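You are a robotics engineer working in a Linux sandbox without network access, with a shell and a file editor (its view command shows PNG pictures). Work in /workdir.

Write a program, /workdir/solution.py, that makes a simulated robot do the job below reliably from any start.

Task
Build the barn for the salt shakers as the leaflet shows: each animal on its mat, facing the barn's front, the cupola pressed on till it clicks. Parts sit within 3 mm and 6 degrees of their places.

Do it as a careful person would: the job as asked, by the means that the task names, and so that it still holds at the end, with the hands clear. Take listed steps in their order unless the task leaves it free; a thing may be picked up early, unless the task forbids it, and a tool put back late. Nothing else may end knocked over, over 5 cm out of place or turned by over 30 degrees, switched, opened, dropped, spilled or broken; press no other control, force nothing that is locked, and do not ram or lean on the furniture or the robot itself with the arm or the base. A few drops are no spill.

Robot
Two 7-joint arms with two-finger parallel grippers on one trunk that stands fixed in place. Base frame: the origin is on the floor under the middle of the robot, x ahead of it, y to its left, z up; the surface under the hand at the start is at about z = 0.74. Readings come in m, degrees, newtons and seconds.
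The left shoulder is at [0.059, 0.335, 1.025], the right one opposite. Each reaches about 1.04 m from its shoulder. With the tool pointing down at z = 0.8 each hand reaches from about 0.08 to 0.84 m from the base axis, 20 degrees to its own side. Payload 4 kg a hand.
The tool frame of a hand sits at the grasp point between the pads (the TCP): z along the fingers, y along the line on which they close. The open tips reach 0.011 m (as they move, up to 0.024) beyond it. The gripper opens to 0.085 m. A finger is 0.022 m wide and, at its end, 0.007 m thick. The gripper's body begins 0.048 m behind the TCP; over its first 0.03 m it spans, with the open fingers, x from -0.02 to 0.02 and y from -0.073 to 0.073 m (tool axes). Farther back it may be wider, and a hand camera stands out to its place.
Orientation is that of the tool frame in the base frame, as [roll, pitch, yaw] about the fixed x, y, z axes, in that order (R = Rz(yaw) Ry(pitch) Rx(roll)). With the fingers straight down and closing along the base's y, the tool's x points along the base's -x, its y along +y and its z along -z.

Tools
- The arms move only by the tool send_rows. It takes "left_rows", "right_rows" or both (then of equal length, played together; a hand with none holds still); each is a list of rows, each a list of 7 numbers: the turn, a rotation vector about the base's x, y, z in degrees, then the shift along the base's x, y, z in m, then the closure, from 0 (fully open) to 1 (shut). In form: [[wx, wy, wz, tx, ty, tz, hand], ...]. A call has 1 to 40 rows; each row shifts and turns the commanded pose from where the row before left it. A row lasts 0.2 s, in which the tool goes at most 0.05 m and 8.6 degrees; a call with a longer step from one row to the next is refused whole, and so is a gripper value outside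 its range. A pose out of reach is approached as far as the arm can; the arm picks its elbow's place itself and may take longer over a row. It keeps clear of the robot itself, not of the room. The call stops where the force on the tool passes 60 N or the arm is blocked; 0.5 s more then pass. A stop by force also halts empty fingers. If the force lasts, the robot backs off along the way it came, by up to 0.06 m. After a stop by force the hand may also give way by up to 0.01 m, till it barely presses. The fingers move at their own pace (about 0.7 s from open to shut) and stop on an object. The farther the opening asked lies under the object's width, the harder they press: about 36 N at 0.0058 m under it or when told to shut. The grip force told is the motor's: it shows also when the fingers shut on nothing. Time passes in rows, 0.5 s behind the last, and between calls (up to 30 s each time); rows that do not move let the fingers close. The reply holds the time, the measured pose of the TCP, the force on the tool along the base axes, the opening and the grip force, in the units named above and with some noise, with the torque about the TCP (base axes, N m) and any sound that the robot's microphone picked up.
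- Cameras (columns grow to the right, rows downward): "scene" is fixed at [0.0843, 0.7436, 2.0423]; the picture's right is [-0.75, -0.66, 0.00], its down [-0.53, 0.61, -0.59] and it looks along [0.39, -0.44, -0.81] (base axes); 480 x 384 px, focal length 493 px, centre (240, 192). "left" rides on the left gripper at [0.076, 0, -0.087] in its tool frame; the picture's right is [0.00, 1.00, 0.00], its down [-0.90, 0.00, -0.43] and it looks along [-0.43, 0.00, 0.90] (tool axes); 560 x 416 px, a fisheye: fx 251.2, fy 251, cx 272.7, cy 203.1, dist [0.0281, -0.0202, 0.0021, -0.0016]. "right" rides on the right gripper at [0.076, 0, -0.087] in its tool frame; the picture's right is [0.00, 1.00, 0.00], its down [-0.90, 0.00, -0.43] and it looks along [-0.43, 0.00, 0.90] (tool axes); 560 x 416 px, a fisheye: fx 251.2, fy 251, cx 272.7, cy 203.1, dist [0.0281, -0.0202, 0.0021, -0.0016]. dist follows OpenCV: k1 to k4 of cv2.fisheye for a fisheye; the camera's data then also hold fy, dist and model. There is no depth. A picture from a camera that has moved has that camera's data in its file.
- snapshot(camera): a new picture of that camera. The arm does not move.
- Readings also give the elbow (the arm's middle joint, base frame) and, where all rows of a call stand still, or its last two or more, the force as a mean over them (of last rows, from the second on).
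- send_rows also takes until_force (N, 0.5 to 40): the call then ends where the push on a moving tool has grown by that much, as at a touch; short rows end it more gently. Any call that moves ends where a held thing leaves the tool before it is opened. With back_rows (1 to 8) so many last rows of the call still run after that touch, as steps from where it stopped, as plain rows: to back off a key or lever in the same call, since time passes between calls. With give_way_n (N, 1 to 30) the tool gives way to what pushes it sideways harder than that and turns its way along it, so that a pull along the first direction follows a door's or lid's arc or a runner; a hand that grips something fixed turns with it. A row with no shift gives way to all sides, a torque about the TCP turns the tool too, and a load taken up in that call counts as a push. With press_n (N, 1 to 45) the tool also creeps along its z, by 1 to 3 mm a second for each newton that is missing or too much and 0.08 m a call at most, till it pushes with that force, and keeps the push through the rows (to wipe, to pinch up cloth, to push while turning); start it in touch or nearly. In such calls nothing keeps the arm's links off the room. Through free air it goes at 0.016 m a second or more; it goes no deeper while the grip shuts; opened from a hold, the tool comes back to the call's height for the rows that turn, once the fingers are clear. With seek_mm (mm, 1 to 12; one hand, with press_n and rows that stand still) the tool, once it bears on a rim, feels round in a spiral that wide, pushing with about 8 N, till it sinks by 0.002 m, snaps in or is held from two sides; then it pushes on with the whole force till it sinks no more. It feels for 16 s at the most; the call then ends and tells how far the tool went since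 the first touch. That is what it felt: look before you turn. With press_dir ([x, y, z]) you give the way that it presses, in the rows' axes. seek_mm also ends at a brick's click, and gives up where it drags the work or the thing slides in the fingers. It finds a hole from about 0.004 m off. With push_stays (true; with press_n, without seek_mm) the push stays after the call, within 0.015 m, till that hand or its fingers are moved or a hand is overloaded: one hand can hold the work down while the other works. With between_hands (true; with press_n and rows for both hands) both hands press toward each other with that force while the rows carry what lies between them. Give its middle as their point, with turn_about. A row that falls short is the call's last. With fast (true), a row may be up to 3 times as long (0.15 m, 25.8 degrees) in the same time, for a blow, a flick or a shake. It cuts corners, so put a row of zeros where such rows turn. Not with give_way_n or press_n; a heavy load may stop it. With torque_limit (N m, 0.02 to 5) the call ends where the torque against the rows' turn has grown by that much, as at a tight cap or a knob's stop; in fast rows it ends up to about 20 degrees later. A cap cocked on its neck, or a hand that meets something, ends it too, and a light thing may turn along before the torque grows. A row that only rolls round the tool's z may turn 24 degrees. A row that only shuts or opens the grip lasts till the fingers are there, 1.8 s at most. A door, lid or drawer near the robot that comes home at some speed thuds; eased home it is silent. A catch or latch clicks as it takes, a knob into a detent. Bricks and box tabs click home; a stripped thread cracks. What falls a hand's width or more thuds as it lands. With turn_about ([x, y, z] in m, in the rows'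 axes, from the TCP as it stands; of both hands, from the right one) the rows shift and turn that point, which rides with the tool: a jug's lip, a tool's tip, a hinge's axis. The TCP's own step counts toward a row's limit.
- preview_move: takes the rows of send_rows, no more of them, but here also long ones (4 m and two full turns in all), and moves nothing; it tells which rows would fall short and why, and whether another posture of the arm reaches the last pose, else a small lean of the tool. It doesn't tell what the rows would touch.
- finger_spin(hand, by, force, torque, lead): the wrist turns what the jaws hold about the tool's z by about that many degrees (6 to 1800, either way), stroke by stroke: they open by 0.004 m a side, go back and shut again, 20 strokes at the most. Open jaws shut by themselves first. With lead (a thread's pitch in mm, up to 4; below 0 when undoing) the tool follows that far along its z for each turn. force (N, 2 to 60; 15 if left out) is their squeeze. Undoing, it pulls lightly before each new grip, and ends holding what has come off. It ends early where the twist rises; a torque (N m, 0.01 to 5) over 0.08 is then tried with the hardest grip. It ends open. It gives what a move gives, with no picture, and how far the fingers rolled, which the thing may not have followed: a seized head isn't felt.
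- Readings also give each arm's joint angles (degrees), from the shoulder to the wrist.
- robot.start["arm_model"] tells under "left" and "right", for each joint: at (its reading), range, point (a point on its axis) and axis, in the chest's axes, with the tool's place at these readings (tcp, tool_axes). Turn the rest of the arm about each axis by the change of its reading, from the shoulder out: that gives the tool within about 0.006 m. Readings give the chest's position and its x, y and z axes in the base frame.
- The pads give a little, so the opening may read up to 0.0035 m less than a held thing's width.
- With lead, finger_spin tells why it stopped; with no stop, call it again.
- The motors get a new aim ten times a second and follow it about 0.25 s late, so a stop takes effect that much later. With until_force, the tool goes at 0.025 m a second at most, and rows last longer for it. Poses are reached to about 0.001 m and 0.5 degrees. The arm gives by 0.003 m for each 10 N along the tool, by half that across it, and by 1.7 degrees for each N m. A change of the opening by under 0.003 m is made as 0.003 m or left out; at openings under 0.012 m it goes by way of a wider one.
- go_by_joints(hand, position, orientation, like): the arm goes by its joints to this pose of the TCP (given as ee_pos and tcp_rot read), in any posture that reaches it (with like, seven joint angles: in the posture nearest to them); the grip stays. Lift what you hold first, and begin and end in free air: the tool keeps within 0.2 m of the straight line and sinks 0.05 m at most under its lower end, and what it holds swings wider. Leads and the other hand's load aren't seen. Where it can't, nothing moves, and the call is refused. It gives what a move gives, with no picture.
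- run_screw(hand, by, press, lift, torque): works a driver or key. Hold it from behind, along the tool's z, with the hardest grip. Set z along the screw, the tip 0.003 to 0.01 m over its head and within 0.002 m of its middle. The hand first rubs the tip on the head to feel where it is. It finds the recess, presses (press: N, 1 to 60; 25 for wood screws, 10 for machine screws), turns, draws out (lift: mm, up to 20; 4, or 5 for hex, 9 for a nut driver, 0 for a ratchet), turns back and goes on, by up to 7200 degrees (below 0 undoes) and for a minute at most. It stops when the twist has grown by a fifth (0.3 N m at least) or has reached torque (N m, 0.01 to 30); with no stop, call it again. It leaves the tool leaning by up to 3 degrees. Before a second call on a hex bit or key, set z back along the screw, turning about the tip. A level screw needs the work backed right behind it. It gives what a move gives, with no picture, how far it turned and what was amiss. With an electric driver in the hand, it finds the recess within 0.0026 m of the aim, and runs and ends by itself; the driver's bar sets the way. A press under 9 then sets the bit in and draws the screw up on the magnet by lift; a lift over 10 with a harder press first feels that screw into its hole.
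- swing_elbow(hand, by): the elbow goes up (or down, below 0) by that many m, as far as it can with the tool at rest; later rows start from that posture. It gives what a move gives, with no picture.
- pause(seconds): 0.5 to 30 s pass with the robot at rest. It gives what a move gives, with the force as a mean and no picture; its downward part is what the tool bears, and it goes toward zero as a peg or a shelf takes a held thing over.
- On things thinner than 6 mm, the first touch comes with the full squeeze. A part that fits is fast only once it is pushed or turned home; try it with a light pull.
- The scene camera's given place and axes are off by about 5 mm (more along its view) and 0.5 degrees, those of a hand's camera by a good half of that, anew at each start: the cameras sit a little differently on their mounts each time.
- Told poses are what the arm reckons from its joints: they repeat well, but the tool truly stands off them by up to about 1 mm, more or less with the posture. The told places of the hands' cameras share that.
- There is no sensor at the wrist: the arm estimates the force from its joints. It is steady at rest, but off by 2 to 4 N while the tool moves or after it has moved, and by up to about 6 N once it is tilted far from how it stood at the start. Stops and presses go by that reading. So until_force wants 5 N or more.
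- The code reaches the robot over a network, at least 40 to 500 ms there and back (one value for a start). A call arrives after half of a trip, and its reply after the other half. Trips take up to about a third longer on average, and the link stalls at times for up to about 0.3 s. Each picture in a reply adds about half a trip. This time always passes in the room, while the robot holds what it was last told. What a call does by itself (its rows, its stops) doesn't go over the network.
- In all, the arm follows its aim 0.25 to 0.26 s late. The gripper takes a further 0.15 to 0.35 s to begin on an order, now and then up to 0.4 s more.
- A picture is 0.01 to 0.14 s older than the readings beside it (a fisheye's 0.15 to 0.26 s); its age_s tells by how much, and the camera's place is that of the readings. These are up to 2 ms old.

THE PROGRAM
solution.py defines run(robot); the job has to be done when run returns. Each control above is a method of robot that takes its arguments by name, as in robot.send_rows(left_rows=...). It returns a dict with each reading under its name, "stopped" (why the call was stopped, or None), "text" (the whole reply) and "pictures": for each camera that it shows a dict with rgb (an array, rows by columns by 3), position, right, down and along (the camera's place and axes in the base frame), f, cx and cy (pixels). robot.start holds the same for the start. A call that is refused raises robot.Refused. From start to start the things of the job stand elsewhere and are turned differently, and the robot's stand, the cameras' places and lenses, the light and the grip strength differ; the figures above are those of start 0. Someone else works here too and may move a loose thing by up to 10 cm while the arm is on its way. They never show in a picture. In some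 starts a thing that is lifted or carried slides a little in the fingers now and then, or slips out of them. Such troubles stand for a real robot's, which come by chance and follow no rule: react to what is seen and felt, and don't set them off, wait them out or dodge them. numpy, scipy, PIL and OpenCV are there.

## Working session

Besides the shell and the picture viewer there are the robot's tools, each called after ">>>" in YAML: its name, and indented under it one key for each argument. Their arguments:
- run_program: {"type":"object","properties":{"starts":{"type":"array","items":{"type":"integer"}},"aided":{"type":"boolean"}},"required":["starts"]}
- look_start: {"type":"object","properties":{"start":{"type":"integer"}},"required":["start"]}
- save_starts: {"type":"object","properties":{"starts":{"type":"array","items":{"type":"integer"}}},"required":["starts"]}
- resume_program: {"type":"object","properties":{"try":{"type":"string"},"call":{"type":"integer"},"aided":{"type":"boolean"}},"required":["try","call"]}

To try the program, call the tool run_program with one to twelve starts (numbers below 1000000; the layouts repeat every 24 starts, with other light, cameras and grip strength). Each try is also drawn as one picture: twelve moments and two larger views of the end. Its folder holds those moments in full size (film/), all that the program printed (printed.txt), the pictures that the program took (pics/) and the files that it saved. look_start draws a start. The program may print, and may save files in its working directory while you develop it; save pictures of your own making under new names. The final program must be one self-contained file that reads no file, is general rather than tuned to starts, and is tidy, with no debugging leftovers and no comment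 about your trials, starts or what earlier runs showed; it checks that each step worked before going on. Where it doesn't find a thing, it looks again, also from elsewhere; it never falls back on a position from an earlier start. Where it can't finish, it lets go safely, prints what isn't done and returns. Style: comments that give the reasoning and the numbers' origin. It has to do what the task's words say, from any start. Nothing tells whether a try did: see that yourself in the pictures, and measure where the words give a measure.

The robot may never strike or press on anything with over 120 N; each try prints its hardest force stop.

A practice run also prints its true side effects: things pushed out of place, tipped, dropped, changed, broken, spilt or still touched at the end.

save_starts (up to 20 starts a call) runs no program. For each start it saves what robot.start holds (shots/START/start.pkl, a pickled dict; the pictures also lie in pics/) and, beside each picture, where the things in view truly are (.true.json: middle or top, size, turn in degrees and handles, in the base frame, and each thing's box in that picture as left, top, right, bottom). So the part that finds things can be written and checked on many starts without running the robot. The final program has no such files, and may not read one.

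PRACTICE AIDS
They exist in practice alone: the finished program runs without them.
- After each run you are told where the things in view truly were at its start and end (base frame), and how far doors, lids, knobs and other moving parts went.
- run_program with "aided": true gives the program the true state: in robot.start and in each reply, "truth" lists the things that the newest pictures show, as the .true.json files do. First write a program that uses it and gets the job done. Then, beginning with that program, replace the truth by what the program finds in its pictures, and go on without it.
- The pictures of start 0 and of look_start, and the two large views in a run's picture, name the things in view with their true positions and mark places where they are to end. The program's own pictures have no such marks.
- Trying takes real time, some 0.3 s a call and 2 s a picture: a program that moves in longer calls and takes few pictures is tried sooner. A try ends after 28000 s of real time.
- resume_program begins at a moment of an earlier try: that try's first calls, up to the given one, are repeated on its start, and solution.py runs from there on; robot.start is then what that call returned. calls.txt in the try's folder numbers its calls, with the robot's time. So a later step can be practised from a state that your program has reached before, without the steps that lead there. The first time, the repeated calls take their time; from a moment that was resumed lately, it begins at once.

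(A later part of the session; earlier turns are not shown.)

```bash
cd /workdir && cat src/f_grasps.py
```

```text
# ----------------------------------------------------------------------------
# Grasps, in each thing's own frame.
# ----------------------------------------------------------------------------

FEEL_FROM = 8       # a felt grasp is approached to this height, and from there straight down


class Grasp(collections.namedtuple("Grasp", "tool width cost up settled", defaults=(None, None))):
    """The tool's pose with the fingers shut on a width. A felt grasp takes a thing by so little that its depth
    is found by touch; `up` is the way out of it. One that tips the thing as it closes turns into `settled`."""

    @property
    def felt(self):
        return self.up is not None

    def ready(self, rise=FEEL_FROM):
        return shifted(self.tool, rise * self.up) if self.felt else self.tool


FROM_ABOVE, ALL_ROUND = range(-90, 91, 15), range(-180, 180, 20)


def bites(centre, width, past, turns=(0,), sides=(0,), leans=FROM_ABOVE, cost=0):
    """Grasps whose fingertips go `past` a centre, closing along y turned by `turns` and tipped by `sides`."""
    return [Grasp(pose(*centre, turn, roll=side) @ pose(pitch=-lean) @ pose(yaw=flip) @ DOWN @ pose(z=past - tip_reach(width)),
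                  width, cost + abs(side) / 40 + abs(lean) / 300)
            for turn, side, lean, flip in itertools.product(turns, sides, leans, (0, 180))]


def pinches(top, width, depth, leans, cost=0):
    """Felt grasps that close along x, with the pads' lowest edge at a depth under the level frame `top`
    and the middle of what they touch right under it. The pads' ends are flat to 7.9 either side;
    as they lean, that middle moves out to their low corner."""
    grasps = []
    for lean, flip in itertools.product(leans, (90, -90)):
        tips = top @ pose(z=-depth, roll=lean) @ pose(y=7.9 * np.sign(lean))
        tips = shifted(tips, -top[:3, 1] * (inv(top) @ tips)[1, 3] * max(1 - abs(lean) / (4.5 * depth), 0))
        grasps.append(Grasp(tips @ pose(yaw=flip) @ DOWN @ pose(z=-tip_reach(width)), width, cost + abs(lean) / 60, top[:3, 2]))
    return grasps


def plate_bites(offsets, heights, thickness):
    """Bites on a plate's faces, with the fingertips down to one of some heights: the first is the firmest."""
    return [grasp for x in offsets for rank, z in enumerate(heights)
            for grasp in bites((x, 0, z + 7), thickness, 7, cost=abs(x) / 100 + 0.3 * rank)]


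def tipping_bites(offsets, z, top, thickness):
    """Bites that tip a plate about its foot, as its slots allow, which gains 7 of reach for each degree.
    Tipped about any other line, it would jerk the loose rack and topple its neighbours."""
    return [Grasp(pose(roll=side) @ bite.tool, thickness + 2 * top * math.sin(math.radians(abs(side))),
                  bite.cost + 0.6 + abs(side) / 6, settled=bite)
            for bite in plate_bites(offsets, (z,), thickness) for side in (-10, -6, 6, 10)]


def vane_pinches(roll):
    """The lying vane's collar is 6.2 over the table. Pads that keep to the stem's side of it leave the arrow free
    for the other hand. Where something stands in their way, the collar's other side or the arrow's ends have to do."""
    return (pinches(pose(z=-3, roll=-roll), 12, 6.4, (-8, 0, 8))
            + pinches(pose(z=1, roll=-roll), 12, 5.8, (-32, -20, 20, 32), cost=0.3)
            + pinches(pose(z=5.5, roll=-roll), 12, 4.9, (-8, 0, 8), cost=0.6)
            + pinches(pose(z=ARROW_Z, roll=-roll), 52.2, 2.4, (-10, 0, 10), cost=1.4))


VANE_ROLL = 100         # it lies on its collar and the edge of its arrow
GRASPS = {
    # The base has nothing to hold but the 74.2 between two slots; the fingers go 6.4 into them.
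    BASE: [grasp for x in (0, -STALL, STALL) for grasp in
           pinches(pose(x), 74.2, 6.3, range(-36, 37, 6), cost=1.5 * abs(x) / STALL)],
    BACK_WALL: plate_bites((0, -30, 30, -60, 60, -90, 90), (56, 68), 8) + tipping_bites((0, -30, 30, -60, 60), 68, 89, 8),
    END_WALL: plate_bites((0, -18, 18), (62, 72), 8),
    DIVIDER: plate_bites((0, -14, 14), (22, 35), 8),
    GATE: plate_bites((0, -19, 19, -23, 23), (6, 17), 6) + [g for y in (-4, -7) for g in bites((0, y, 15), 67.6, 9, turns=(90,))],
    GABLE: plate_bites((0,), (72, 82), 6) + tipping_bites((0,), 82, 108.5, 6),
    RAIL: plate_bites((0, -12, 12, -16, 16, -68, 68), (3, 9), 6),
    LOFT: bites((0, 0, 13), 10, 10, turns=(90,)) + bites((0, 0, 16), 10, 8, turns=(90,), cost=0.3)
    + bites((0, 0, 16), 40, 8, cost=0.9),
    ROOF: bites((0, 0, 130), 32, 10, turns=(90,)) + bites((0, 0, 133), 32, 7, turns=(0, 90), cost=0.2)
    + bites((0, 0, 135), 32, 5, turns=(0, 90), cost=0.5),
    # The knuckles stand 32 proud of the pads and the walls only 37 from a mat's middle: outer animals go by the head.
    COW: bites((0, 5, 30.2), 29.5, 12, turns=(90,)) + bites((0, -17.9, 46.4), 23.7, 5, sides=(18,))
    + bites((0, -17.9, 46.4), 23.7, 9, sides=(18,), cost=-0.2),
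    PIG: bites((0, 2, 22.8), 30, 15, turns=(90,)) + bites((0, 2, 22.8), 30, 7, turns=(90,), cost=0.3),
    RABBIT: bites((0, -5.7, 66), 19.6, 15, turns=(90,)) + bites((0, -5.7, 66), 19.6, 7, turns=(90,), cost=0.3)
    + bites((0, -7.5, 59), 5.8, 8, sides=(-15,), cost=0.8),
    HEN: bites((0, -12.8, 54.6), 15.8, 15, turns=(90,)) + bites((0, -12.8, 54.6), 15.8, 7, turns=(90,), cost=0.3),
    OWL: bites((0, 2.5, 27.4), 40.4, 13, turns=(90,)) + bites((0, 2.5, 27.4), 40.4, 5, turns=(90,), cost=0.3)
    + bites((0, 0, 50), 34.7, 3, turns=(90, 60, 120), cost=0.8),
    CUPOLA: bites((0, 0, 23), 32, 16, turns=range(0, 180, 30)),
    # Lying, the vane is taken by its collar; standing, by the faces of its arrow.
    VANE: vane_pinches(VANE_ROLL) + bites((-15, 0, ARROW_Z), 3, 8) + bites((-19, 0, ARROW_Z), 3, 6, cost=0.2)
    + bites((17, 0, ARROW_Z), 3, 7, cost=0.5),
}


def edge_pinches(spots, thickness):
    """A plate that lies flat is taken by two opposite edges, at spots (x, z, width, turn from the plate's x)."""
    return [grasp for (x, z, width, turn), side in itertools.product(spots, (1, -1)) for grasp in
            pinches(pose(x, side * thickness / 2, z, roll=-90 * side) @ pose(yaw=turn), width, thickness, (-20, 0, 20))]


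def rim_bites(spots, thickness):
    """A plate that leans on something is taken by whichever edge stands free, at spots (x, z)."""
    return [grasp for x, z in spots for grasp in bites((x, 0, z), thickness, 6, leans=ALL_ROUND, cost=0.5)]


def clasps(shape, centre):
    """Bites from all sides on a rounded thing, wherever the pads meet it at nearly opposite points."""
    grasps, skin = [], shape.skin(2.5)
    for bite in bites(centre, OPEN, 6, range(0, 180, 45), range(-60, 91, 30), ALL_ROUND):
        tips = bite.tool @ pose(z=tip_reach(OPEN))
        points = apply(inv(tips), skin)
        points = points[(np.abs(points[:, 0]) < 11) & (points[:, 2] < 0)]
        low, high = points[:, 1].min(), points[:, 1].max()
        a, b = points[points[:, 1] < low + 1].mean(0), points[points[:, 1] > high - 1].mean(0)
        askew, width = angle(b - a, (0, 1, 0)), high - low
        # Within 15 degrees the pads hold even if their friction is only 0.3.
        if askew < 15 and width < 72 and max(a[2], b[2]) < -2:
            grasps.append(Grasp(tips @ pose(y=(low + high) / 2, z=-tip_reach(width)), width, 0.5 + askew / 15))
    return grasps


@functools.lru_cache(maxsize=None)
def spare_grasps(shape):
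    """More grasps, for a thing that has fallen. Plates wider than the hand have only their tabs to pinch."""
    if shape in (*ANIMALS.values(), CUPOLA):
        return clasps(shape, shape.skin(2.5).mean(0))
    return {
        BACK_WALL: edge_pinches([(x, -13, 30, 0) for x in (-STALL, STALL)], 8)
        + rim_bites([(-116, 45), (116, 45), (0, 12), (0, 77)], 8),
        END_WALL: edge_pinches([(0, z, 72, 0) for z in (30, 45)], 8) + rim_bites([(-24, 45), (24, 45), (0, 4)], 8),
        DIVIDER: edge_pinches([(0, z, 72, 0) for z in (12, 25)], 8) + rim_bites([(-24, 25), (24, 25), (0, 4)], 8),
        GATE: edge_pinches([(0, 12, 67.6, 0), (-27, 14, 28, 90), (27, 14, 28, 90)], 6) + rim_bites([(-22, 14), (22, 14), (0, 2)], 6),
        GABLE: edge_pinches([(x, -13, 30, 0) for x in (-50, 50)], 6) + rim_bites([(-70, 35), (70, 35), (0, 12)], 6),
        RAIL: edge_pinches([(x, 11, 22, 90) for x in (0, -77, 77)], 6) + rim_bites([(-73, 11), (73, 11), (0, 8)], 6),
        LOFT: [grasp for x, y in ((-126, 0), (126, 0), (0, -39), (0, 39)) for grasp in
               bites((x, y, -6), LOFT_THICK, 6, sides=(90,), leans=ALL_ROUND, cost=-1.5)],
        ROOF: [grasp for x in (-EAVE_X, EAVE_X) for y in (-36, 0, 36) for grasp in
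               bites((x, y, 6), 16, 3, turns=(90,), leans=ALL_ROUND, cost=0.5)],
        VANE: vane_pinches(-VANE_ROLL) + rim_bites([(-20, ARROW_Z), (18, ARROW_Z)], 3),
    }.get(shape, [])


# ----------------------------------------------------------------------------
# The choice of hand and grasp.
# ----------------------------------------------------------------------------

Access = collections.namedtuple("Access", "opening margin retreat")
# A hand's share of a carry: it takes the thing to the goal with this index, or to a meeting, where it hands it over.
Plan = collections.namedtuple("Plan", "cost hand grasp goal meeting then", defaults=(None, None))

CLEAR = 16          # lifted by this, a part's tabs (10) are well out of their slots
HOVER = 26          # and from this height they still clear them after a slide in the fingers
LEAST_GAP = 1.5     # three times what a close look errs by


def bare_hand(tool, width):
    return [(gripper(round(width)), tool), (WRIST, tool)]


def access(name, T, grasp, room):
    """How the fingers best get to and from a grasp on a thing at T, or None: their opening, the
    least gap on the way, and how far back along the tool the hand is free to open fully."""
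    tool, itself = T @ grasp.ready(), Room([] if name == "base" else [(SHAPES[name], T)])

    def hand(width, back):
        return bare_hand(tool @ pose(z=-back), width)
    # Shut to within 2 of the thing on either side, the fingers must not have met another part of it yet.
    if not (itself.clears(hand(grasp.width + 4, 0), 1) and room.clears(hand(grasp.width, 0), 1)):
        return None
    margin, opening = LEAST_GAP, None
    # Under 13 the gripper would open by way of a wider opening. The base's slots leave 1 of play a side.
    for width in (76.3,) if name == "base" else np.clip(grasp.width + np.array([7, 10, 14, 20]), 13, OPEN):
        way = [part for back in (0, 8, 18, 30, 45) for part in hand(width, back)]
        least = itself.gap(way, room.gap(way, 8))
        if least > margin:
            margin, opening = least, width
    retreat = next((back for back in (70, 90, 120) if opening and room.clears(hand(OPEN, back), 15)), None)
    return Access(opening, margin, retreat) if retreat else None


def tightness(way):
    return (max(7 - way.margin, 0) / 4) ** 2 if way else math.inf


def effort(arm, tool):
    """What speaks against working with the tool there: little ease, or much lean."""
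    lean = angle(tool[:3, 2], (0, 0, -1))
    if lean > 66 or arm.ease(tool) < 0:
        return math.inf
    ease = min(arm.ease(tool), arm.ease(raised(tool, 30)), arm.ease(tool @ pose(z=-70)) + 0.1)
    return 1 - ease + (lean / 50) ** 2 if ease >= 0 else math.inf


def hover(name, goal, room):
    """Where a thing waits over its goal: a little to one side if it would else brush past a neighbour."""
    def clearance(T):
        return room.gap([(SHAPES[name], T)], 5.5)
    return max((raised(goal, HOVER) @ pose(x, y) for x, y in ((0, 0), (0, -7), (7, 0), (-7, 0), (0, 7))), key=clearance)


class Carry:
    """The ways to carry a thing from its start to one of some goals."""

    def __init__(self, hands, name, start, goals, room, grasps=None):
        self.hands, self.name, self.start, self.goals, self.room = hands, name, start, goals, room
        self.grasps = grasps or GRASPS[SHAPES[name]]
        self.tightness = functools.lru_cache(maxsize=None)(
            lambda index, number: tightness(access(name, start if number is None else goals[number], self.grasps[index], room)))

    def takings(self):
        """(cost, grasp's index, hand) wherever a hand reaches a grasp at the start."""
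        for (index, grasp), hand in itertools.product(enumerate(self.grasps), self.hands):
            tool = self.start @ grasp.tool
            cost = grasp.cost + effort(hand.arm, tool)
            if cost < math.inf:
                # Stretched farther than 815, an arm may be blocked when it tries to raise the base's 5 N.
                yield cost + 4 * (self.name == "base" and norm((tool[:3, 3] - hand.arm.shoulder)[:2]) > 815), index, hand

    def passable(self, hand, grasp, start, end):
        body = functools.partial(hand.body, width=grasp.width, load=(SHAPES[self.name], inv(grasp.tool)))
        return hand.arm.route(start @ grasp.tool, end @ grasp.tool, body, self.room, LOADED_GAP) is not None

    def direct(self):
        """The best plan for one hand, or None."""
        options = [(cost + effort(hand.arm, goal @ self.grasps[index].tool), index, number, hand)
                   for cost, index, hand in self.takings() for number, goal in enumerate(self.goals)]
        best, plan = math.inf, None
        for cost, index, number, hand in sorted(options, key=lambda option: option[0]):
            if cost >= best:
                break
            cost += self.tightness(index, None)
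            if cost < best and cost + self.tightness(index, number) < best and self.passable(
                    hand, self.grasps[index], raised(self.start, CLEAR), hover(self.name, self.goals[number], self.room)):
                best = cost + self.tightness(index, number)
                plan = Plan(best, hand, self.grasps[index], number)
        return plan

    def relayed(self, spots):
        """A plan in which one hand picks the thing up and the other takes it over above one of some spots, or None."""
        puttings = [(grasp.cost + effort(hand.arm, goal @ grasp.tool), index, number, hand)
                    for index, grasp in enumerate(self.grasps) if not (grasp.felt or grasp.settled)
                    for number, goal in enumerate(self.goals) for hand in self.hands]

        def best(options, tight):
            reached = sorted((option for option in options if option[0] < math.inf), key=lambda option: option[0])
            rated = ((option[0] + tight(*option[1:-1]), *option[1:]) for option in reached[:400])
            return list(itertools.islice((option for option in rated if option[0] < math.inf), 80))
        pairs = []
        for (taking, first, giver), (putting, second, number, taker) in itertools.product(
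                best(self.takings(), lambda index: self.tightness(index, None)), best(puttings, self.tightness)):
            # The wrists need some 65 degrees between them; beyond 125 the tools would have to lean too far.
            spread = angle(self.grasps[first].tool[:3, 2], self.grasps[second].tool[:3, 2])
            if giver is not taker and 65 < spread < 125:
                pairs.append((taking + putting + (spread / 70) ** 2, first, second, number, giver, taker))
        crowding = functools.lru_cache(maxsize=None)(lambda i, j: self.crowding(self.grasps[i], self.grasps[j]))
        roomy = ((cost + crowding(first, second), first, second, *rest)
                 for cost, first, second, *rest in sorted(pairs, key=lambda pair: pair[0])[:600])
        roomy = itertools.islice((pair for pair in roomy if pair[0] < math.inf), 40)
        for cost, first, second, number, giver, taker in sorted(roomy, key=lambda pair: pair[0]):
            plan = Plan(cost, giver, self.grasps[first], number, None, Plan(cost, taker, self.grasps[second], number))
            meeting = self.meeting(plan, spots)
            if meeting is not None:
                return plan._replace(meeting=meeting)
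        return None

    def crowding(self, given, taken):
        """What speaks against both hands holding the thing at once: one has to get in, and the other out."""
        cost = tightness(access(self.name, np.eye(4), taken, Room(bare_hand(given.tool, given.width))))
        if cost == math.inf:
            return cost
        return cost + tightness(access(self.name, np.eye(4), given._replace(up=None), Room(bare_hand(taken.tool, taken.width))))

    def meeting(self, plan, spots):
        """The thing's pose for a handover: low over free table, with each hand coming down from its own side."""
        shares, shape = (plan, plan.then), SHAPES[self.name]
        a, b = (share.grasp.tool[:3, 2] for share in shares)
        up, leftward = -unit(a + b), plan.hand.arm.sign * unit(b - a)
        square = inv(frame(shape.middle, np.c_[np.cross(leftward, up), leftward, up]))
        options = []
        for yaw, pitch, roll in itertools.product((0, -30, 30, -60, 60), (0, -25), (0, -20, 20)):
            turned = pose(yaw=yaw, pitch=pitch, roll=roll) @ square
            lowest = TABLE_Z - apply(turned, shape.corners)[:, 2].min()
            for (crowded, x, y), high in itertools.product(spots, (70, 140, 230)):
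                T = shifted(turned, (x, y, lowest + high))
                cost = crowded / 2 + high / 150 + effort(plan.hand.arm, T @ plan.grasp.tool)
                if cost < math.inf:
                    options.append((cost + effort(plan.then.hand.arm, T @ plan.then.grasp.tool), len(options), T))
        for _, _, T in sorted(option for option in options if option[0] < math.inf)[:150]:
            there, back = ([share.hand.body(T @ share.grasp.tool @ pose(z=-by), OPEN) for share in shares] for by in (0, 70))
            if (self.room.clears([(shape, T), *there[0], *there[1], *back[0], *back[1]], LOADED_GAP)
                    and Room(there[0][2:]).clears(there[1], 40) and Room(there[1][2:]).clears(there[0], 40)
                    and self.passable(plan.hand, plan.grasp, raised(self.start, CLEAR), T)
                    and self.passable(plan.then.hand, plan.then.grasp, T, hover(self.name, self.goals[plan.goal], self.room))):
                return T
        return None
```

```bash
cd /workdir && cat src/g_scene.py src/e_arm.py
```

```text
# ----------------------------------------------------------------------------
# The scene: where each thing is thought to be, and how that is kept up to date.
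# ----------------------------------------------------------------------------

# How each loose thing rests on the table, in the order of the search: large and plain things first.
RESTS = {"rack": pose(z=TABLE_Z + 16), "base": pose(z=TABLE_Z + 20), "loft": pose(z=TABLE_Z + LOFT_THICK),
         "roof": pose(z=TABLE_Z + TAB), "leaflet": pose(z=TABLE_Z + 6, roll=-30),
         **dict.fromkeys(("owl", "hen", "pig", "cupola", "rabbit", "cow"), pose(z=TABLE_Z)),
         "vane": pose(z=TABLE_Z + 6.2, roll=VANE_ROLL)}
# From close by, a thing in its place has a presence of 0.5 to 0.9, and an empty place one under 0.35.
THERE = 0.43
# The boards repeat themselves, though: the base laid one stall off still has 0.63.
SURELY_THERE = dict.fromkeys(("base", "loft"), 0.68)
CAMERA_ERROR = (0.6, 0.6, 0.6, 0.15, 0.15, 0.15)       # the arm's 1 mm at most, and what calibrating leaves
FALLEN = (30, 30, 15, 25, 25, 30)
TABLE_MIDDLE = np.array([600, 0])
ELBOW_ROOM = 18     # left between the barn and what waits beside it; the knuckles overhang the base by 14
# Where the hands look from to see it all, as (x, y to the hand's own side, z, yaw, lean): they cover the table twice.
SURVEY = {"left": [(500, 360, 1040, 15, 0), (660, 330, 1120, 90, 0), (520, 120, 1040, 0, 0)],
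          "right": [(500, 360, 1040, -15, 0), (680, 330, 1050, -15, 15), (660, 30, 1050, 0, 20), (500, 30, 1040, 0, 0)]}


def kit(name):
    """A thing as it is at the start, as (shape, pose) parts: the rack is full."""
    inmates = RACK_PLACES if name == "rack" else {}
    return [(SHAPES[name], np.eye(4)), *((SHAPES[part], pose(*at)) for part, at in inmates.items())]


def placed(parts, T):
    return [(shape, T @ place) for shape, place in parts]


def tumbles(name, tilts):
    """Ways for a thing to lie on the table: with a face (1), an edge (2) or a corner (3) of its frame's cube up."""
    turns = [inv(aimed(np.zeros(3), np.array(up))) for up in itertools.product((-1, 0, 1), repeat=3) if np.count_nonzero(up) in tilts]
    return [raised(T, TABLE_Z - bounds([(SHAPES[name], T)])[0][2]) for T in turns]


def tippings(name):
    """Ways for a thing to be about as it was. In its slots a plate can lean by 30 degrees, or tip onto a corner."""
    if name not in RACK_PLACES:
        return [np.eye(4)]
    corners = [pose(x) @ pose(pitch=np.sign(x) * tip) @ pose(-x) for x in (-20, 20) for tip in (18, 36) if SHAPES[name].high[0] < 40]
    return [pose(roll=lean) for lean in range(-30, 31, 10)] + [pose(roll=lean) @ T for T in corners for lean in (-12, 12)]


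def likeliest(findings):
    return max(findings, key=lambda found: found[0], default=(0, None))


class Scene:
    def __init__(self):
        self.poses, self.supports = {}, {}      # a thing without a support rests on the table, or where it fell
        self.extent = None                      # two corners of a rectangle that is known to be table
        self.enough = dict(SURELY_THERE)        # the presence asked of a thing, where that is not THERE
        self.doubted = {}                       # the presence that a thing had when it was last missed

    def copy(self):
        twin = copy.copy(self)
        twin.poses, twin.supports = dict(self.poses), dict(self.supports)
        return twin

    def add(self, name, T, support=None):
        self.poses[name], self.supports[name] = T, support

    def enter(self, name, T):
        """Add a thing as it is at the start. The table stands square to the
        robot, so the rectangle round all that stands on it is part of it."""
        self.add(name, T)
        for part, at in RACK_PLACES.items() if name == "rack" else ():
            self.add(part, T @ pose(*at), name)
        if name != "leaflet":
            corners = np.array([*bounds([(SHAPES[name], T)]), *(self.extent or ())])
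            self.extent = corners.min(0), corners.max(0)

    def remove(self, name):
        del self.poses[name], self.supports[name]

    def stack(self, name):
        """A thing and all that stands on it."""
        return [name] + [top for other, support in self.supports.items() if support == name for top in self.stack(other)]

    def foot(self, name):
        return self.foot(self.supports[name]) if self.supports[name] else name

    def things(self, but=()):
        return [(SHAPES[name], T) for name, T in self.poses.items() if name not in but]

    def parts(self, name):
        return [(SHAPES[top], inv(self.poses[name]) @ self.poses[top]) for top in self.stack(name)]

    def move(self, name, T):
        by = T @ inv(self.poses[name])
        for top in self.stack(name):
            self.poses[top] = by @ self.poses[top]

    def room(self, but=()):
        return Room([TABLE, *self.things(but)])

    def rack_place(self, name):
        return self.poses["rack"] @ pose(*RACK_PLACES[name])

    def fallen(self, name):
        """Whether a thing has no support and does not rest on the table as it should."""
        rest = RESTS.get(name)
        return not self.supports[name] and (rest is None or not np.allclose(self.poses[name][2], rest[2], atol=0.01))

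    def spots(self, step, but=(), more=()):
        """Free places on the table, as (cost, x, y): the cost is for being near to things or to the table's edge."""
        room, probe = Room([*self.things(but), *more]), Shape(lathe([(25, 0), (25, 200)], RED, sides=8))
        low, high = (corner[:2] for corner in self.extent)
        for x, y in itertools.product(np.arange(low[0] + 15, min(high[0] - 15, 740), step), np.arange(low[1] + 15, high[1] - 15, step)):
            gap = room.gap([(probe, pose(x, y, TABLE_Z))], min(60, *((x, y) - low + 20), *(high + 20 - (x, y))))
            if gap > ELBOW_ROOM:
                yield ((60 - gap) / 20) ** 2, x, y

    def refit(self, name, pictures, loads=(), levels=(5, 3, 1.7, 1)):
        """Correct where a thing stands on the table; tell whether the pictures let it be about where it was."""
        old, parts, others = self.poses[name], self.parts(name), [*self.things(self.stack(name)), *loads]
        T = fit(parts, old, pictures, others, levels=levels).pose
        if not within(old, T, 8, 15):       # too far to be trusted: it may have caught on something else
            T = old
        seen = presence(placed(parts, T), pictures, others)
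        if seen >= max(THERE, self.enough.get(name, THERE)):
            self.move(name, T)
            return True
        self.doubted[name] = presence(placed(parts, T), pictures, others, doubt=1)
        return self.doubted[name] >= self.enough.get(name, THERE)

    def shows(self, name, pictures, but=()):
        """Whether the pictures let a thing be where it is thought to be, give or take the play in a slot."""
        thing, others = [(SHAPES[name], np.eye(4))], self.things([name, *but])
        T = fit(thing, self.poses[name], pictures, others, (1, 1, 1, 1, 1, 1), levels=(3, 1.7)).pose
        self.doubted[name] = presence(placed(thing, T), pictures, others, doubt=1)
        return self.doubted[name] >= min(THERE, self.enough.get(name, THERE))

    def align(self, support, pictures, loads=()):
        """Take out what each camera's told pose is off by, so that whatever
        is then measured in the pictures is measured from this support."""
        others = [*self.things(self.stack(support)), *loads]
        for picture in pictures:
            camera = picture.camera
            parts = placed(self.parts(support), inv(camera) @ self.poses[support])
            picture.move(camera @ inv(fit(parts, camera, [picture], others, CAMERA_ERROR, levels=(1.7, 1)).pose))

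    def search(self, name, pictures, centre, reach, but=()):
        """(presence, pose) of the likeliest place where a thing rests on the table as it should, within reach of a centre."""
        parts = self.parts(name) if name in self.poses else kit(name)
        known = self.things([*self.stack(name), *but])
        room, large = Room(known), SHAPES[name].radius > 180
        guesses = candidates(parts, [RESTS[name]], pictures, known, centre, reach)
        guesses = itertools.islice((T for T, _ in guesses if room.clears(placed(parts, T), -8)), 4)
        fitted = (fit(parts, guess, pictures, known, levels=(6, 3, 1.7) if large else (3, 1.7)).pose for guess in guesses)
        return likeliest((presence(placed(parts, T), pictures, known), T) for T in fitted if room.clears(placed(parts, T), -3))

    def search_fallen(self, name, pictures, centre, reach, tilts, but=()):
        """The same for a thing that may lie any way up (see `tumbles`), on the table or on other things."""
        shape = SHAPES[name]
        parts, known = [(shape, np.eye(4))], self.things([name, *but])
        room = Room([TABLE, *known])

        def refined(guess):
            T = fit(parts, guess, pictures, known, FALLEN, levels=(3, 1.7, 1.7, 1)).pose
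            # It has to rest on something, and it reaches into nothing but a slot.
            return presence(placed(parts, T), pictures, known) * (-TAB - 1 < room.gap(placed(parts, T), 8) < 6), T
        guesses = [] if tilts or name not in self.poses else [self.poses[name] @ tip for tip in tippings(name)]
        for T, eye in candidates(parts, tumbles(name, tilts), pictures, known, centre, reach)[:16] if tilts else ():
            # Where the table's level is taken up by other things, it is nearer to the camera that saw it.
            way = unit(eye - apply(T, shape.middle))
            guesses += itertools.islice((U for U in (shifted(T, way * by) for by in range(0, 200, 6))
                                         if room.clears(placed(parts, U), -5)), 1)
        rough = sorted((fit(parts, T, pictures, known, FALLEN, levels=(6, 4, 3)) for T in guesses), key=lambda found: -found.score)
        best = likeliest(refined(found.pose) for found in rough[:5])
        if tilts and best[0] > 0.3 and shape in (END_WALL, DIVIDER, GATE, RAIL):     # only the tabs tell their tops from their feet
            face = best[1] @ pose(z=WALL_HIGH / 2 if shape is END_WALL else shape.high[2] / 2)
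            best = likeliest([best, refined(face @ pose(pitch=180) @ inv(face) @ best[1])])
        return best

    def locate(self, name, pictures, centre, reach, but=(), quick=False):
        """Search for a thing, in the less likely ways of lying only as long as it is not plainly seen. Tell whether it was found."""
        best = self.search(name, pictures, centre, reach, but) if name in RESTS else (0, None)
        for tilts in () if name in ("rack", "base") else [()] if quick else [(), (1,), (2, 3)]:
            if best[0] < (0.75 if name in RACK_PLACES else 0.65):
                seen, T = self.search_fallen(name, pictures, centre, reach, tilts, but)
                # With more freedom a fit is always a little better, and among so many ways to lie a false one can reach 0.5.
                best = (seen, T) if seen > max(best[0] + 0.05, 0.53 * bool(tilts)) else best
        found = best[0] >= (0.6 if quick else THERE)
        if found:
            self.note(name, best[1])
        return found

    def note(self, name, T):
        """Put a thing where a search has found it."""
        if name not in self.poses:
            return self.enter(name, T)
        old, support, doubted = self.poses[name], None, self.doubted.pop(name, 1)
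        if name in RACK_PLACES:         # a plate looks the same from both faces
            T = min((T, T @ pose(yaw=180)), key=lambda twin: apart(old, twin)[1])
        if within(old, T, 3, 181 if name == "cupola" else 6):
            # It was there all along, in a glare perhaps. Less will have to do in close pictures of it.
            self.enough[name] = min(self.enough.get(name, THERE), 0.75 * doubted)
            support = self.supports[name]
        if name in RACK_PLACES and within(T, self.rack_place(name), 3, 3):
            T, support = self.rack_place(name), "rack"
        self.supports[name] = support
        self.move(name, T)

    def take_stock(self, name, pictures, reach):
        """Search for a thing round where it was, and for those on or near it that may have been knocked. Tell whether it was found."""
        def middle(thing):
            return apply(self.poses[thing], SHAPES[thing].middle)[:2]

        def near(thing):
            return thing not in (name, "leaflet", "rack", "base") and (
                thing in self.stack(name) or norm(middle(thing) - middle(name)) < 100 + SHAPES[thing].radius)
        before = list(filter(near, self.poses))
        upset = [other for other in before if other not in self.stack(name) and not self.shows(other, pictures, [name])]
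        # Those that have hardly moved are quickly found, and then their edges mislead the search no more.
        upset = [other for other in upset if not self.locate(other, pictures, middle(other), 30, [name, *upset], quick=True)]
        if not self.locate(name, pictures, middle(name), reach, upset):
            return False
        upset = [other for other in self.poses if (other in before or near(other)) and not self.shows(other, pictures)]
        for index, other in enumerate(upset):
            self.locate(other, pictures, middle(other), 100, upset[index + 1:])
        return True


def viewpoints(hand, targets, others, unlike, allowed):
    """Up to three tool poses, best first, from which a hand's camera sees much of some things,
    and from another side than the cameras at the places `unlike`."""
    low, high = bounds(targets)
    centre, size = (low + high) / 2, norm(high - low) / 2
    now = hand.aim @ hand.mount

    def worth(eye, hiders):
        pitch = size / norm(centre - eye) / 14
        owner = draw(View(aimed(eye, centre), pitch, -16 * pitch, -16 * pitch, 33, 33), targets + hiders)[2]
        baseline = min((min(angle(eye - centre, side * (old - centre)) for side in (1, -1)) for old in unlike), default=90)
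        return math.sqrt(np.sum((owner >= 0) & (owner < len(targets)))) * pitch * min(baseline / 50, 1)

    def tool_for(eye):
        # The things are to appear over the fingers: in the picture's middle, or to one side of it.
        tools = [aimed(eye, centre) @ pose(yaw=roll) @ pose(roll=-8) @ pose(pitch=aside) @ inv(hand.mount)
                 for roll in range(0, 360, 30) for aside in (0, -28, 28)]
        eased = [(hand.arm.ease(T), T) for T in tools]
        usable = sorted(((apart(hand.aim, T)[1] / 120 - ease, index) for index, (ease, T) in enumerate(eased) if ease > 0.2 and T[2, 2] < -0.3))
        return next((tools[index] for _, index in usable[:6] if allowed(tools[index])), None)

    found = []
    ahead = apply(inv(now), centre)
    if ahead[2] > 0 and abs(ahead[0]) < 0.7 * ahead[2] and -0.5 < ahead[1] / ahead[2] < 0.1 and allowed(hand.aim):
        found.append((1.5 * worth(now[:3, 3], others + hand.body(hand.aim)[:1]), hand.aim))       # staying saves a move
    eyes = [centre + pose(yaw=bearing, pitch=-rise)[:3, 0] * (size + distance)
            for bearing in range(0, 360, 24) for rise in (20, 40, 60, 85) for distance in (140, 210, 290)]
    tools = ((worth(eye, []), eye) for eye in eyes if norm(eye - hand.arm.shoulder) < REACH + 230)
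    for bound, eye in sorted(tools, key=lambda option: -option[0]):
        if len(found) >= 3 and bound <= found[0][0]:
            break
        tool = tool_for(eye)
        if tool is not None:
            found = sorted([*found, (worth(eye, others), tool)], key=lambda option: -option[0])
    return [tool for value, tool in found[:3] if value > 0]


# ----------------------------------------------------------------------------
# The arms: what they reach, how they get round things, and the calls that move them.
# ----------------------------------------------------------------------------


class Setback(Exception):
    """Something went wrong that a new look and another try may put right."""


class Missing(Setback):
    """A thing is not where it was thought to be. `last` is its last known pose, if it is not in the scene."""

    def __init__(self, name, why, last=None):
        super().__init__(f"the {name} {why}")
        self.name, self.last = name, last


DOWN = pose(pitch=180)      # a tool that points down, with its camera on the robot's side
REACH = 731                 # shoulder to wrist; 735 would be the stretched arm
CRUISE_GAP = 20             # kept on the way: errors of a far look (3) and of a fast row (5), with room to spare
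LOADED_GAP = 28             # and room for a load to slide down in the fingers
NEAR_GAP = 3                # kept in slow, straight moves among things that were seen from close by


def coordinates(T, near):
    """Position, lean (a level rotation vector) and yaw of a tool, with the yaw within half a turn of `near`."""
    axis = np.cross((0, 0, -1), T[:3, 2])
    lean = axis / (norm(axis) + 1e-12) * angle((0, 0, -1), T[:3, 2])
    yaw = heading(spin(-lean) @ T[:3, :3] @ DOWN[:3, :3])
    return np.array([*T[:3, 3], *lean[:2], near + wrap(yaw - near)])


def tool_at(c):
    return frame(c[:3], spin((c[3], c[4], 0))) @ pose(yaw=c[5]) @ DOWN


class Arm:
    """An arm's geometry, reckoned with the elbow up. The robot swings it outward, which only gives more room."""

    def __init__(self, side):
        self.sign = 1 if side == "left" else -1
        self.shoulder = np.array([59, 335 * self.sign, 1025])
        self.home = pose(370, 490 * self.sign, 1110, 150 * self.sign) @ DOWN     # over the top of anything on the table

    def wrist(self, T):
        """The wrist's centre, from the shoulder."""
        return T[:3, 3] - WRIST_BACK * T[:3, 2] - self.shoulder

    def joints(self, T):
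        x, y, z = self.wrist(T)
        span = min(max(math.hypot(x, y, z), 200), UPPER_ARM + FOREARM - 1e-6)
        bearing, rise = math.degrees(math.atan2(y, x)), math.degrees(math.atan2(z, math.hypot(x, y)))
        j2 = 90 - rise - math.degrees(math.acos((UPPER_ARM ** 2 + span ** 2 - FOREARM ** 2) / (2 * UPPER_ARM * span)))
        j4 = math.degrees(math.acos((span ** 2 - UPPER_ARM ** 2 - FOREARM ** 2) / (2 * UPPER_ARM * FOREARM)))
        R = pose(yaw=bearing, pitch=j2 + j4)[:3, :3].T @ T[:3, :3]
        j5, j6, j7 = (math.degrees(math.atan2(*p)) for p in
                      ((R[1, 2], R[0, 2]), (math.hypot(R[0, 2], R[1, 2]), R[2, 2]), (-R[2, 1], R[2, 0])))
        return [-self.sign * bearing, j2, 0, j4, self.sign * j5, j6, self.sign * j7]

    def ease(self, T):
        """1 for a pose well within all limits, 0 at the edge of one, below 0 beyond it. The joints' ranges are
        cut by what the elbow's outward swing takes; the wrist stays off the trunk and over the table."""
        wrist = self.wrist(T)
        span, (x, y, _) = norm(wrist), wrist + self.shoulder
        if span > REACH:
            return -1
        j5, j6, j7 = self.joints(T)[4:]
        return min(1, (REACH - span) / 50, (span - 280) / 50, (x - 220) / 50, (630 - abs(y)) / 40, (y * self.sign + 260) / 80,
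                   (125 - abs(j5)) / 30, (j6 - 10) / 15, (113 - j6) / 10, (j7 + 150) / 25, (172 - j7) / 25)

    def links(self, T):
        j1, j2, _, j4 = self.joints(T)[:4]
        upper = pose(*self.shoulder, -self.sign * j1, j2)
        return list(zip(LINKS, (upper, upper @ pose(z=UPPER_ARM, pitch=j4))))

    def coordinates(self, T, j7=None):
        """A tool's coordinates, with the yaw counted in whole turns as the last joint has to make them."""
        j1, *_, usual = self.joints(T)
        return coordinates(T, self.sign * (180 - j1 - (usual if j7 is None else j7)))

    def leg(self, a, b, step):
        """Poses between two sets of coordinates, drawn in toward the shoulder where they are out of reach."""
        count = math.ceil(max(norm((b - a)[:3]) / step, (norm((b - a)[3:5]) + abs(b[5] - a[5])) / 8))
        poses = [tool_at(a + (b - a) * (i + 1) / count) for i in range(count)]
        return [shifted(T, self.wrist(T) * min(REACH / norm(self.wrist(T)) - 1, 0)) for T in poses]

    def route(self, start, goal, body, room, cruising, j7=None):
        """The lowest clear way, as three lists of poses: straight up, across, straight down. None if there is none."""
        a, b = self.coordinates(start, j7), self.coordinates(goal)
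        rising, sinking = (min(NEAR_GAP, room.gap(body(T), NEAR_GAP + 1) - 1) for T in (start, goal))

        def clear(poses, gap):
            return all(room.clears(body(T), gap) and self.joints(T)[5] < 115 and norm(self.wrist(T)) > 255 for T in poses)
        for level in np.arange(min(a[2], b[2]), max(a[2], b[2]) + 250, 25):
            top, over = (np.r_[c[:2], max(c[2], level), c[3:]] for c in (a, b))
            up, across, down = self.leg(a, top, 15), self.leg(top, over, 36), self.leg(over, b, 15)
            if clear((up[-1:] or [start]) + across[::-1], cruising) and clear(up, rising) and clear(down, sinking):
                return up, across, down
        return None


class Link:
    """The line to the robot, with its latest readings."""

    def __init__(self, robot):
        self.robot, self.reading = robot, robot.start
        self.clicks = 0

    def call(self, control, **arguments):
        try:
            self.reading = getattr(self.robot, control)(**arguments)
        except self.robot.Refused as refusal:
            raise Setback(f"the robot refused {control}: {refusal}") from None
        self.clicks += any(line.startswith("heard") and ("snap" in line or "click" in line)
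                           for line in self.reading["text"].splitlines())
        return self.reading


class Hand:
    """One hand: its commanded pose and opening, its camera, and the thing that it holds."""

    def __init__(self, link, side):
        self.link, self.side, self.arm = link, side, Arm(side)
        self.aim, self.opening = self.pose, OPEN
        self.mount = MOUNT
        self.load = self.grasp = None       # the name of what it holds, and how

    def read(self, key):
        return self.link.reading[f"{self.side}_{key}"]

    @property
    def pose(self):
        return pose(*np.multiply(self.read("ee_pos"), 1000), *self.read("tcp_rot")[::-1])

    @property
    def width(self):
        return min(1000 * self.read("width"), OPEN)

    @property
    def held(self):
        """The load's pose in the tool frame."""
        return inv(self.grasp.tool)

    def body(self, T, width=None, load=None):
        """All that moves with the tool, at a pose of it: as it is now, or with another opening and (shape, pose) load."""
        if width is None:
            width, load = self.width, self.load and (SHAPES[self.load], self.held)
        things = [(gripper(round(width)), T), (WRIST, T), *self.arm.links(T)]
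        return [(load[0], T @ load[1]), *things] if load else things

    def check_load(self, path=()):
        """The thinnest thing held is 3 thick, so fingers that are nearer than 1.2 are empty.
        On a path, the hand goes on for about two rows after it has lost its load."""
        if self.load and self.width < 1.2:
            name, self.load, path = self.load, None, path or [self.pose]
            row = np.argmin([apart(T, self.pose)[0] for T in path])
            raise Missing(name, "has slipped out of the fingers", path[max(row - 2, 0)] @ self.held)

    def send(self, path, **options):
        """Go through poses, one a row, and tell why the move was stopped, or None."""
        closure = min(max(1 - self.opening / OPEN, 0), 1)
        rows = [[*turn_between(A, B), *(B[:3, 3] - A[:3, 3]) / 1000, closure] for A, B in zip([self.aim, *path], path)]
        for first in range(0, len(rows), 40):
            reply = self.link.call("send_rows", **{f"{self.side}_rows": np.array(rows[first:first + 40]).tolist()}, **options)
            self.aim = self.pose if reply["stopped"] else path[:first + 40][-1]
            if "left the tool" in (reply["stopped"] or ""):
                self.link.call("pause", seconds=1)      # the fingers take 0.7 s to shut
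            self.check_load(path)
            if reply["stopped"]:
                return reply["stopped"]
        return None

    def follow(self, path):
        """Go through free air and come to rest; three still rows let the lag run out."""
        goal = path[-1]
        for _ in range(3):
            stopped = self.send([*path, goal, goal, goal])
            if stopped:
                raise Setback(f"the {self.side} hand was stopped: {stopped}")
            off, turned = apart(self.pose, goal)
            if off < 1.6 and turned < 0.8:
                return
            self.aim = self.pose
            if off > 12 or turned > 6:
                break
            path = between(self.aim, goal, 10, 4)
        raise Setback(f"the {self.side} hand stays {off:.0f} mm and {turned:.0f} degrees off its aim")

    def move(self, goal, step=20):
        self.follow(between(self.aim, goal, step, step / 5))

    def feel(self, path, force=7):
        """Go slowly along a straight path until the tool meets something; tell whether it did.
        The force reading wanders by 2 to 4 N in a move, so less than 7 would stop it for nothing."""
        start, way = self.aim, path[-1][:3, 3] - self.aim[:3, 3]
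        if not self.send([*path, path[-1]], until_force=force):
            return False
        # After a touch the commanded pose lies on the path, as far along as the tool got.
        self.aim = shifted(start, way * ((self.pose - start)[:3, 3] @ way) / (way @ way))
        return True

    def press(self, force, **options):
        """Push straight down for three seconds."""
        self.send([self.aim] * 15, press_n=force, press_dir=[0, 0, -1], **options)
        self.aim = self.pose

    def open_to(self, opening):
        """An opening of 0 grips: the fingers stop on what is between them."""
        self.opening = opening
        self.send([self.aim])

    def snapshot(self):
        """The camera's data, and the tool's pose that goes with them."""
        data = self.link.robot.snapshot(camera=self.side)["pictures"][self.side]
        u, _, v = np.linalg.svd(np.c_[data["right"], data["down"], data["along"]])
        return data, frame(1000 * np.array(data["position"]), u @ v) @ inv(MOUNT)

    def picture(self, shot=None):
        data, tool = shot or self.snapshot()
        return Picture(data, tool @ self.mount, [(gripper(round(self.width)), tool)])

    def calibrate(self, shots):
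        """Find how the camera sits from the open fingers, which stay put in pictures while all else blurs away."""
        data = {**shots[0][0], "rgb": np.mean([data["rgb"] for data, _ in shots], axis=0)}
        found = fit([(gripper(OPEN), np.eye(4))], DOWN, [Picture(data, DOWN @ MOUNT, [])],
                    freedom=(3, 3, 3, 1, 1, 1), levels=(8, 4, 2, 1))
        self.mount = inv(found.pose) @ DOWN @ MOUNT
```

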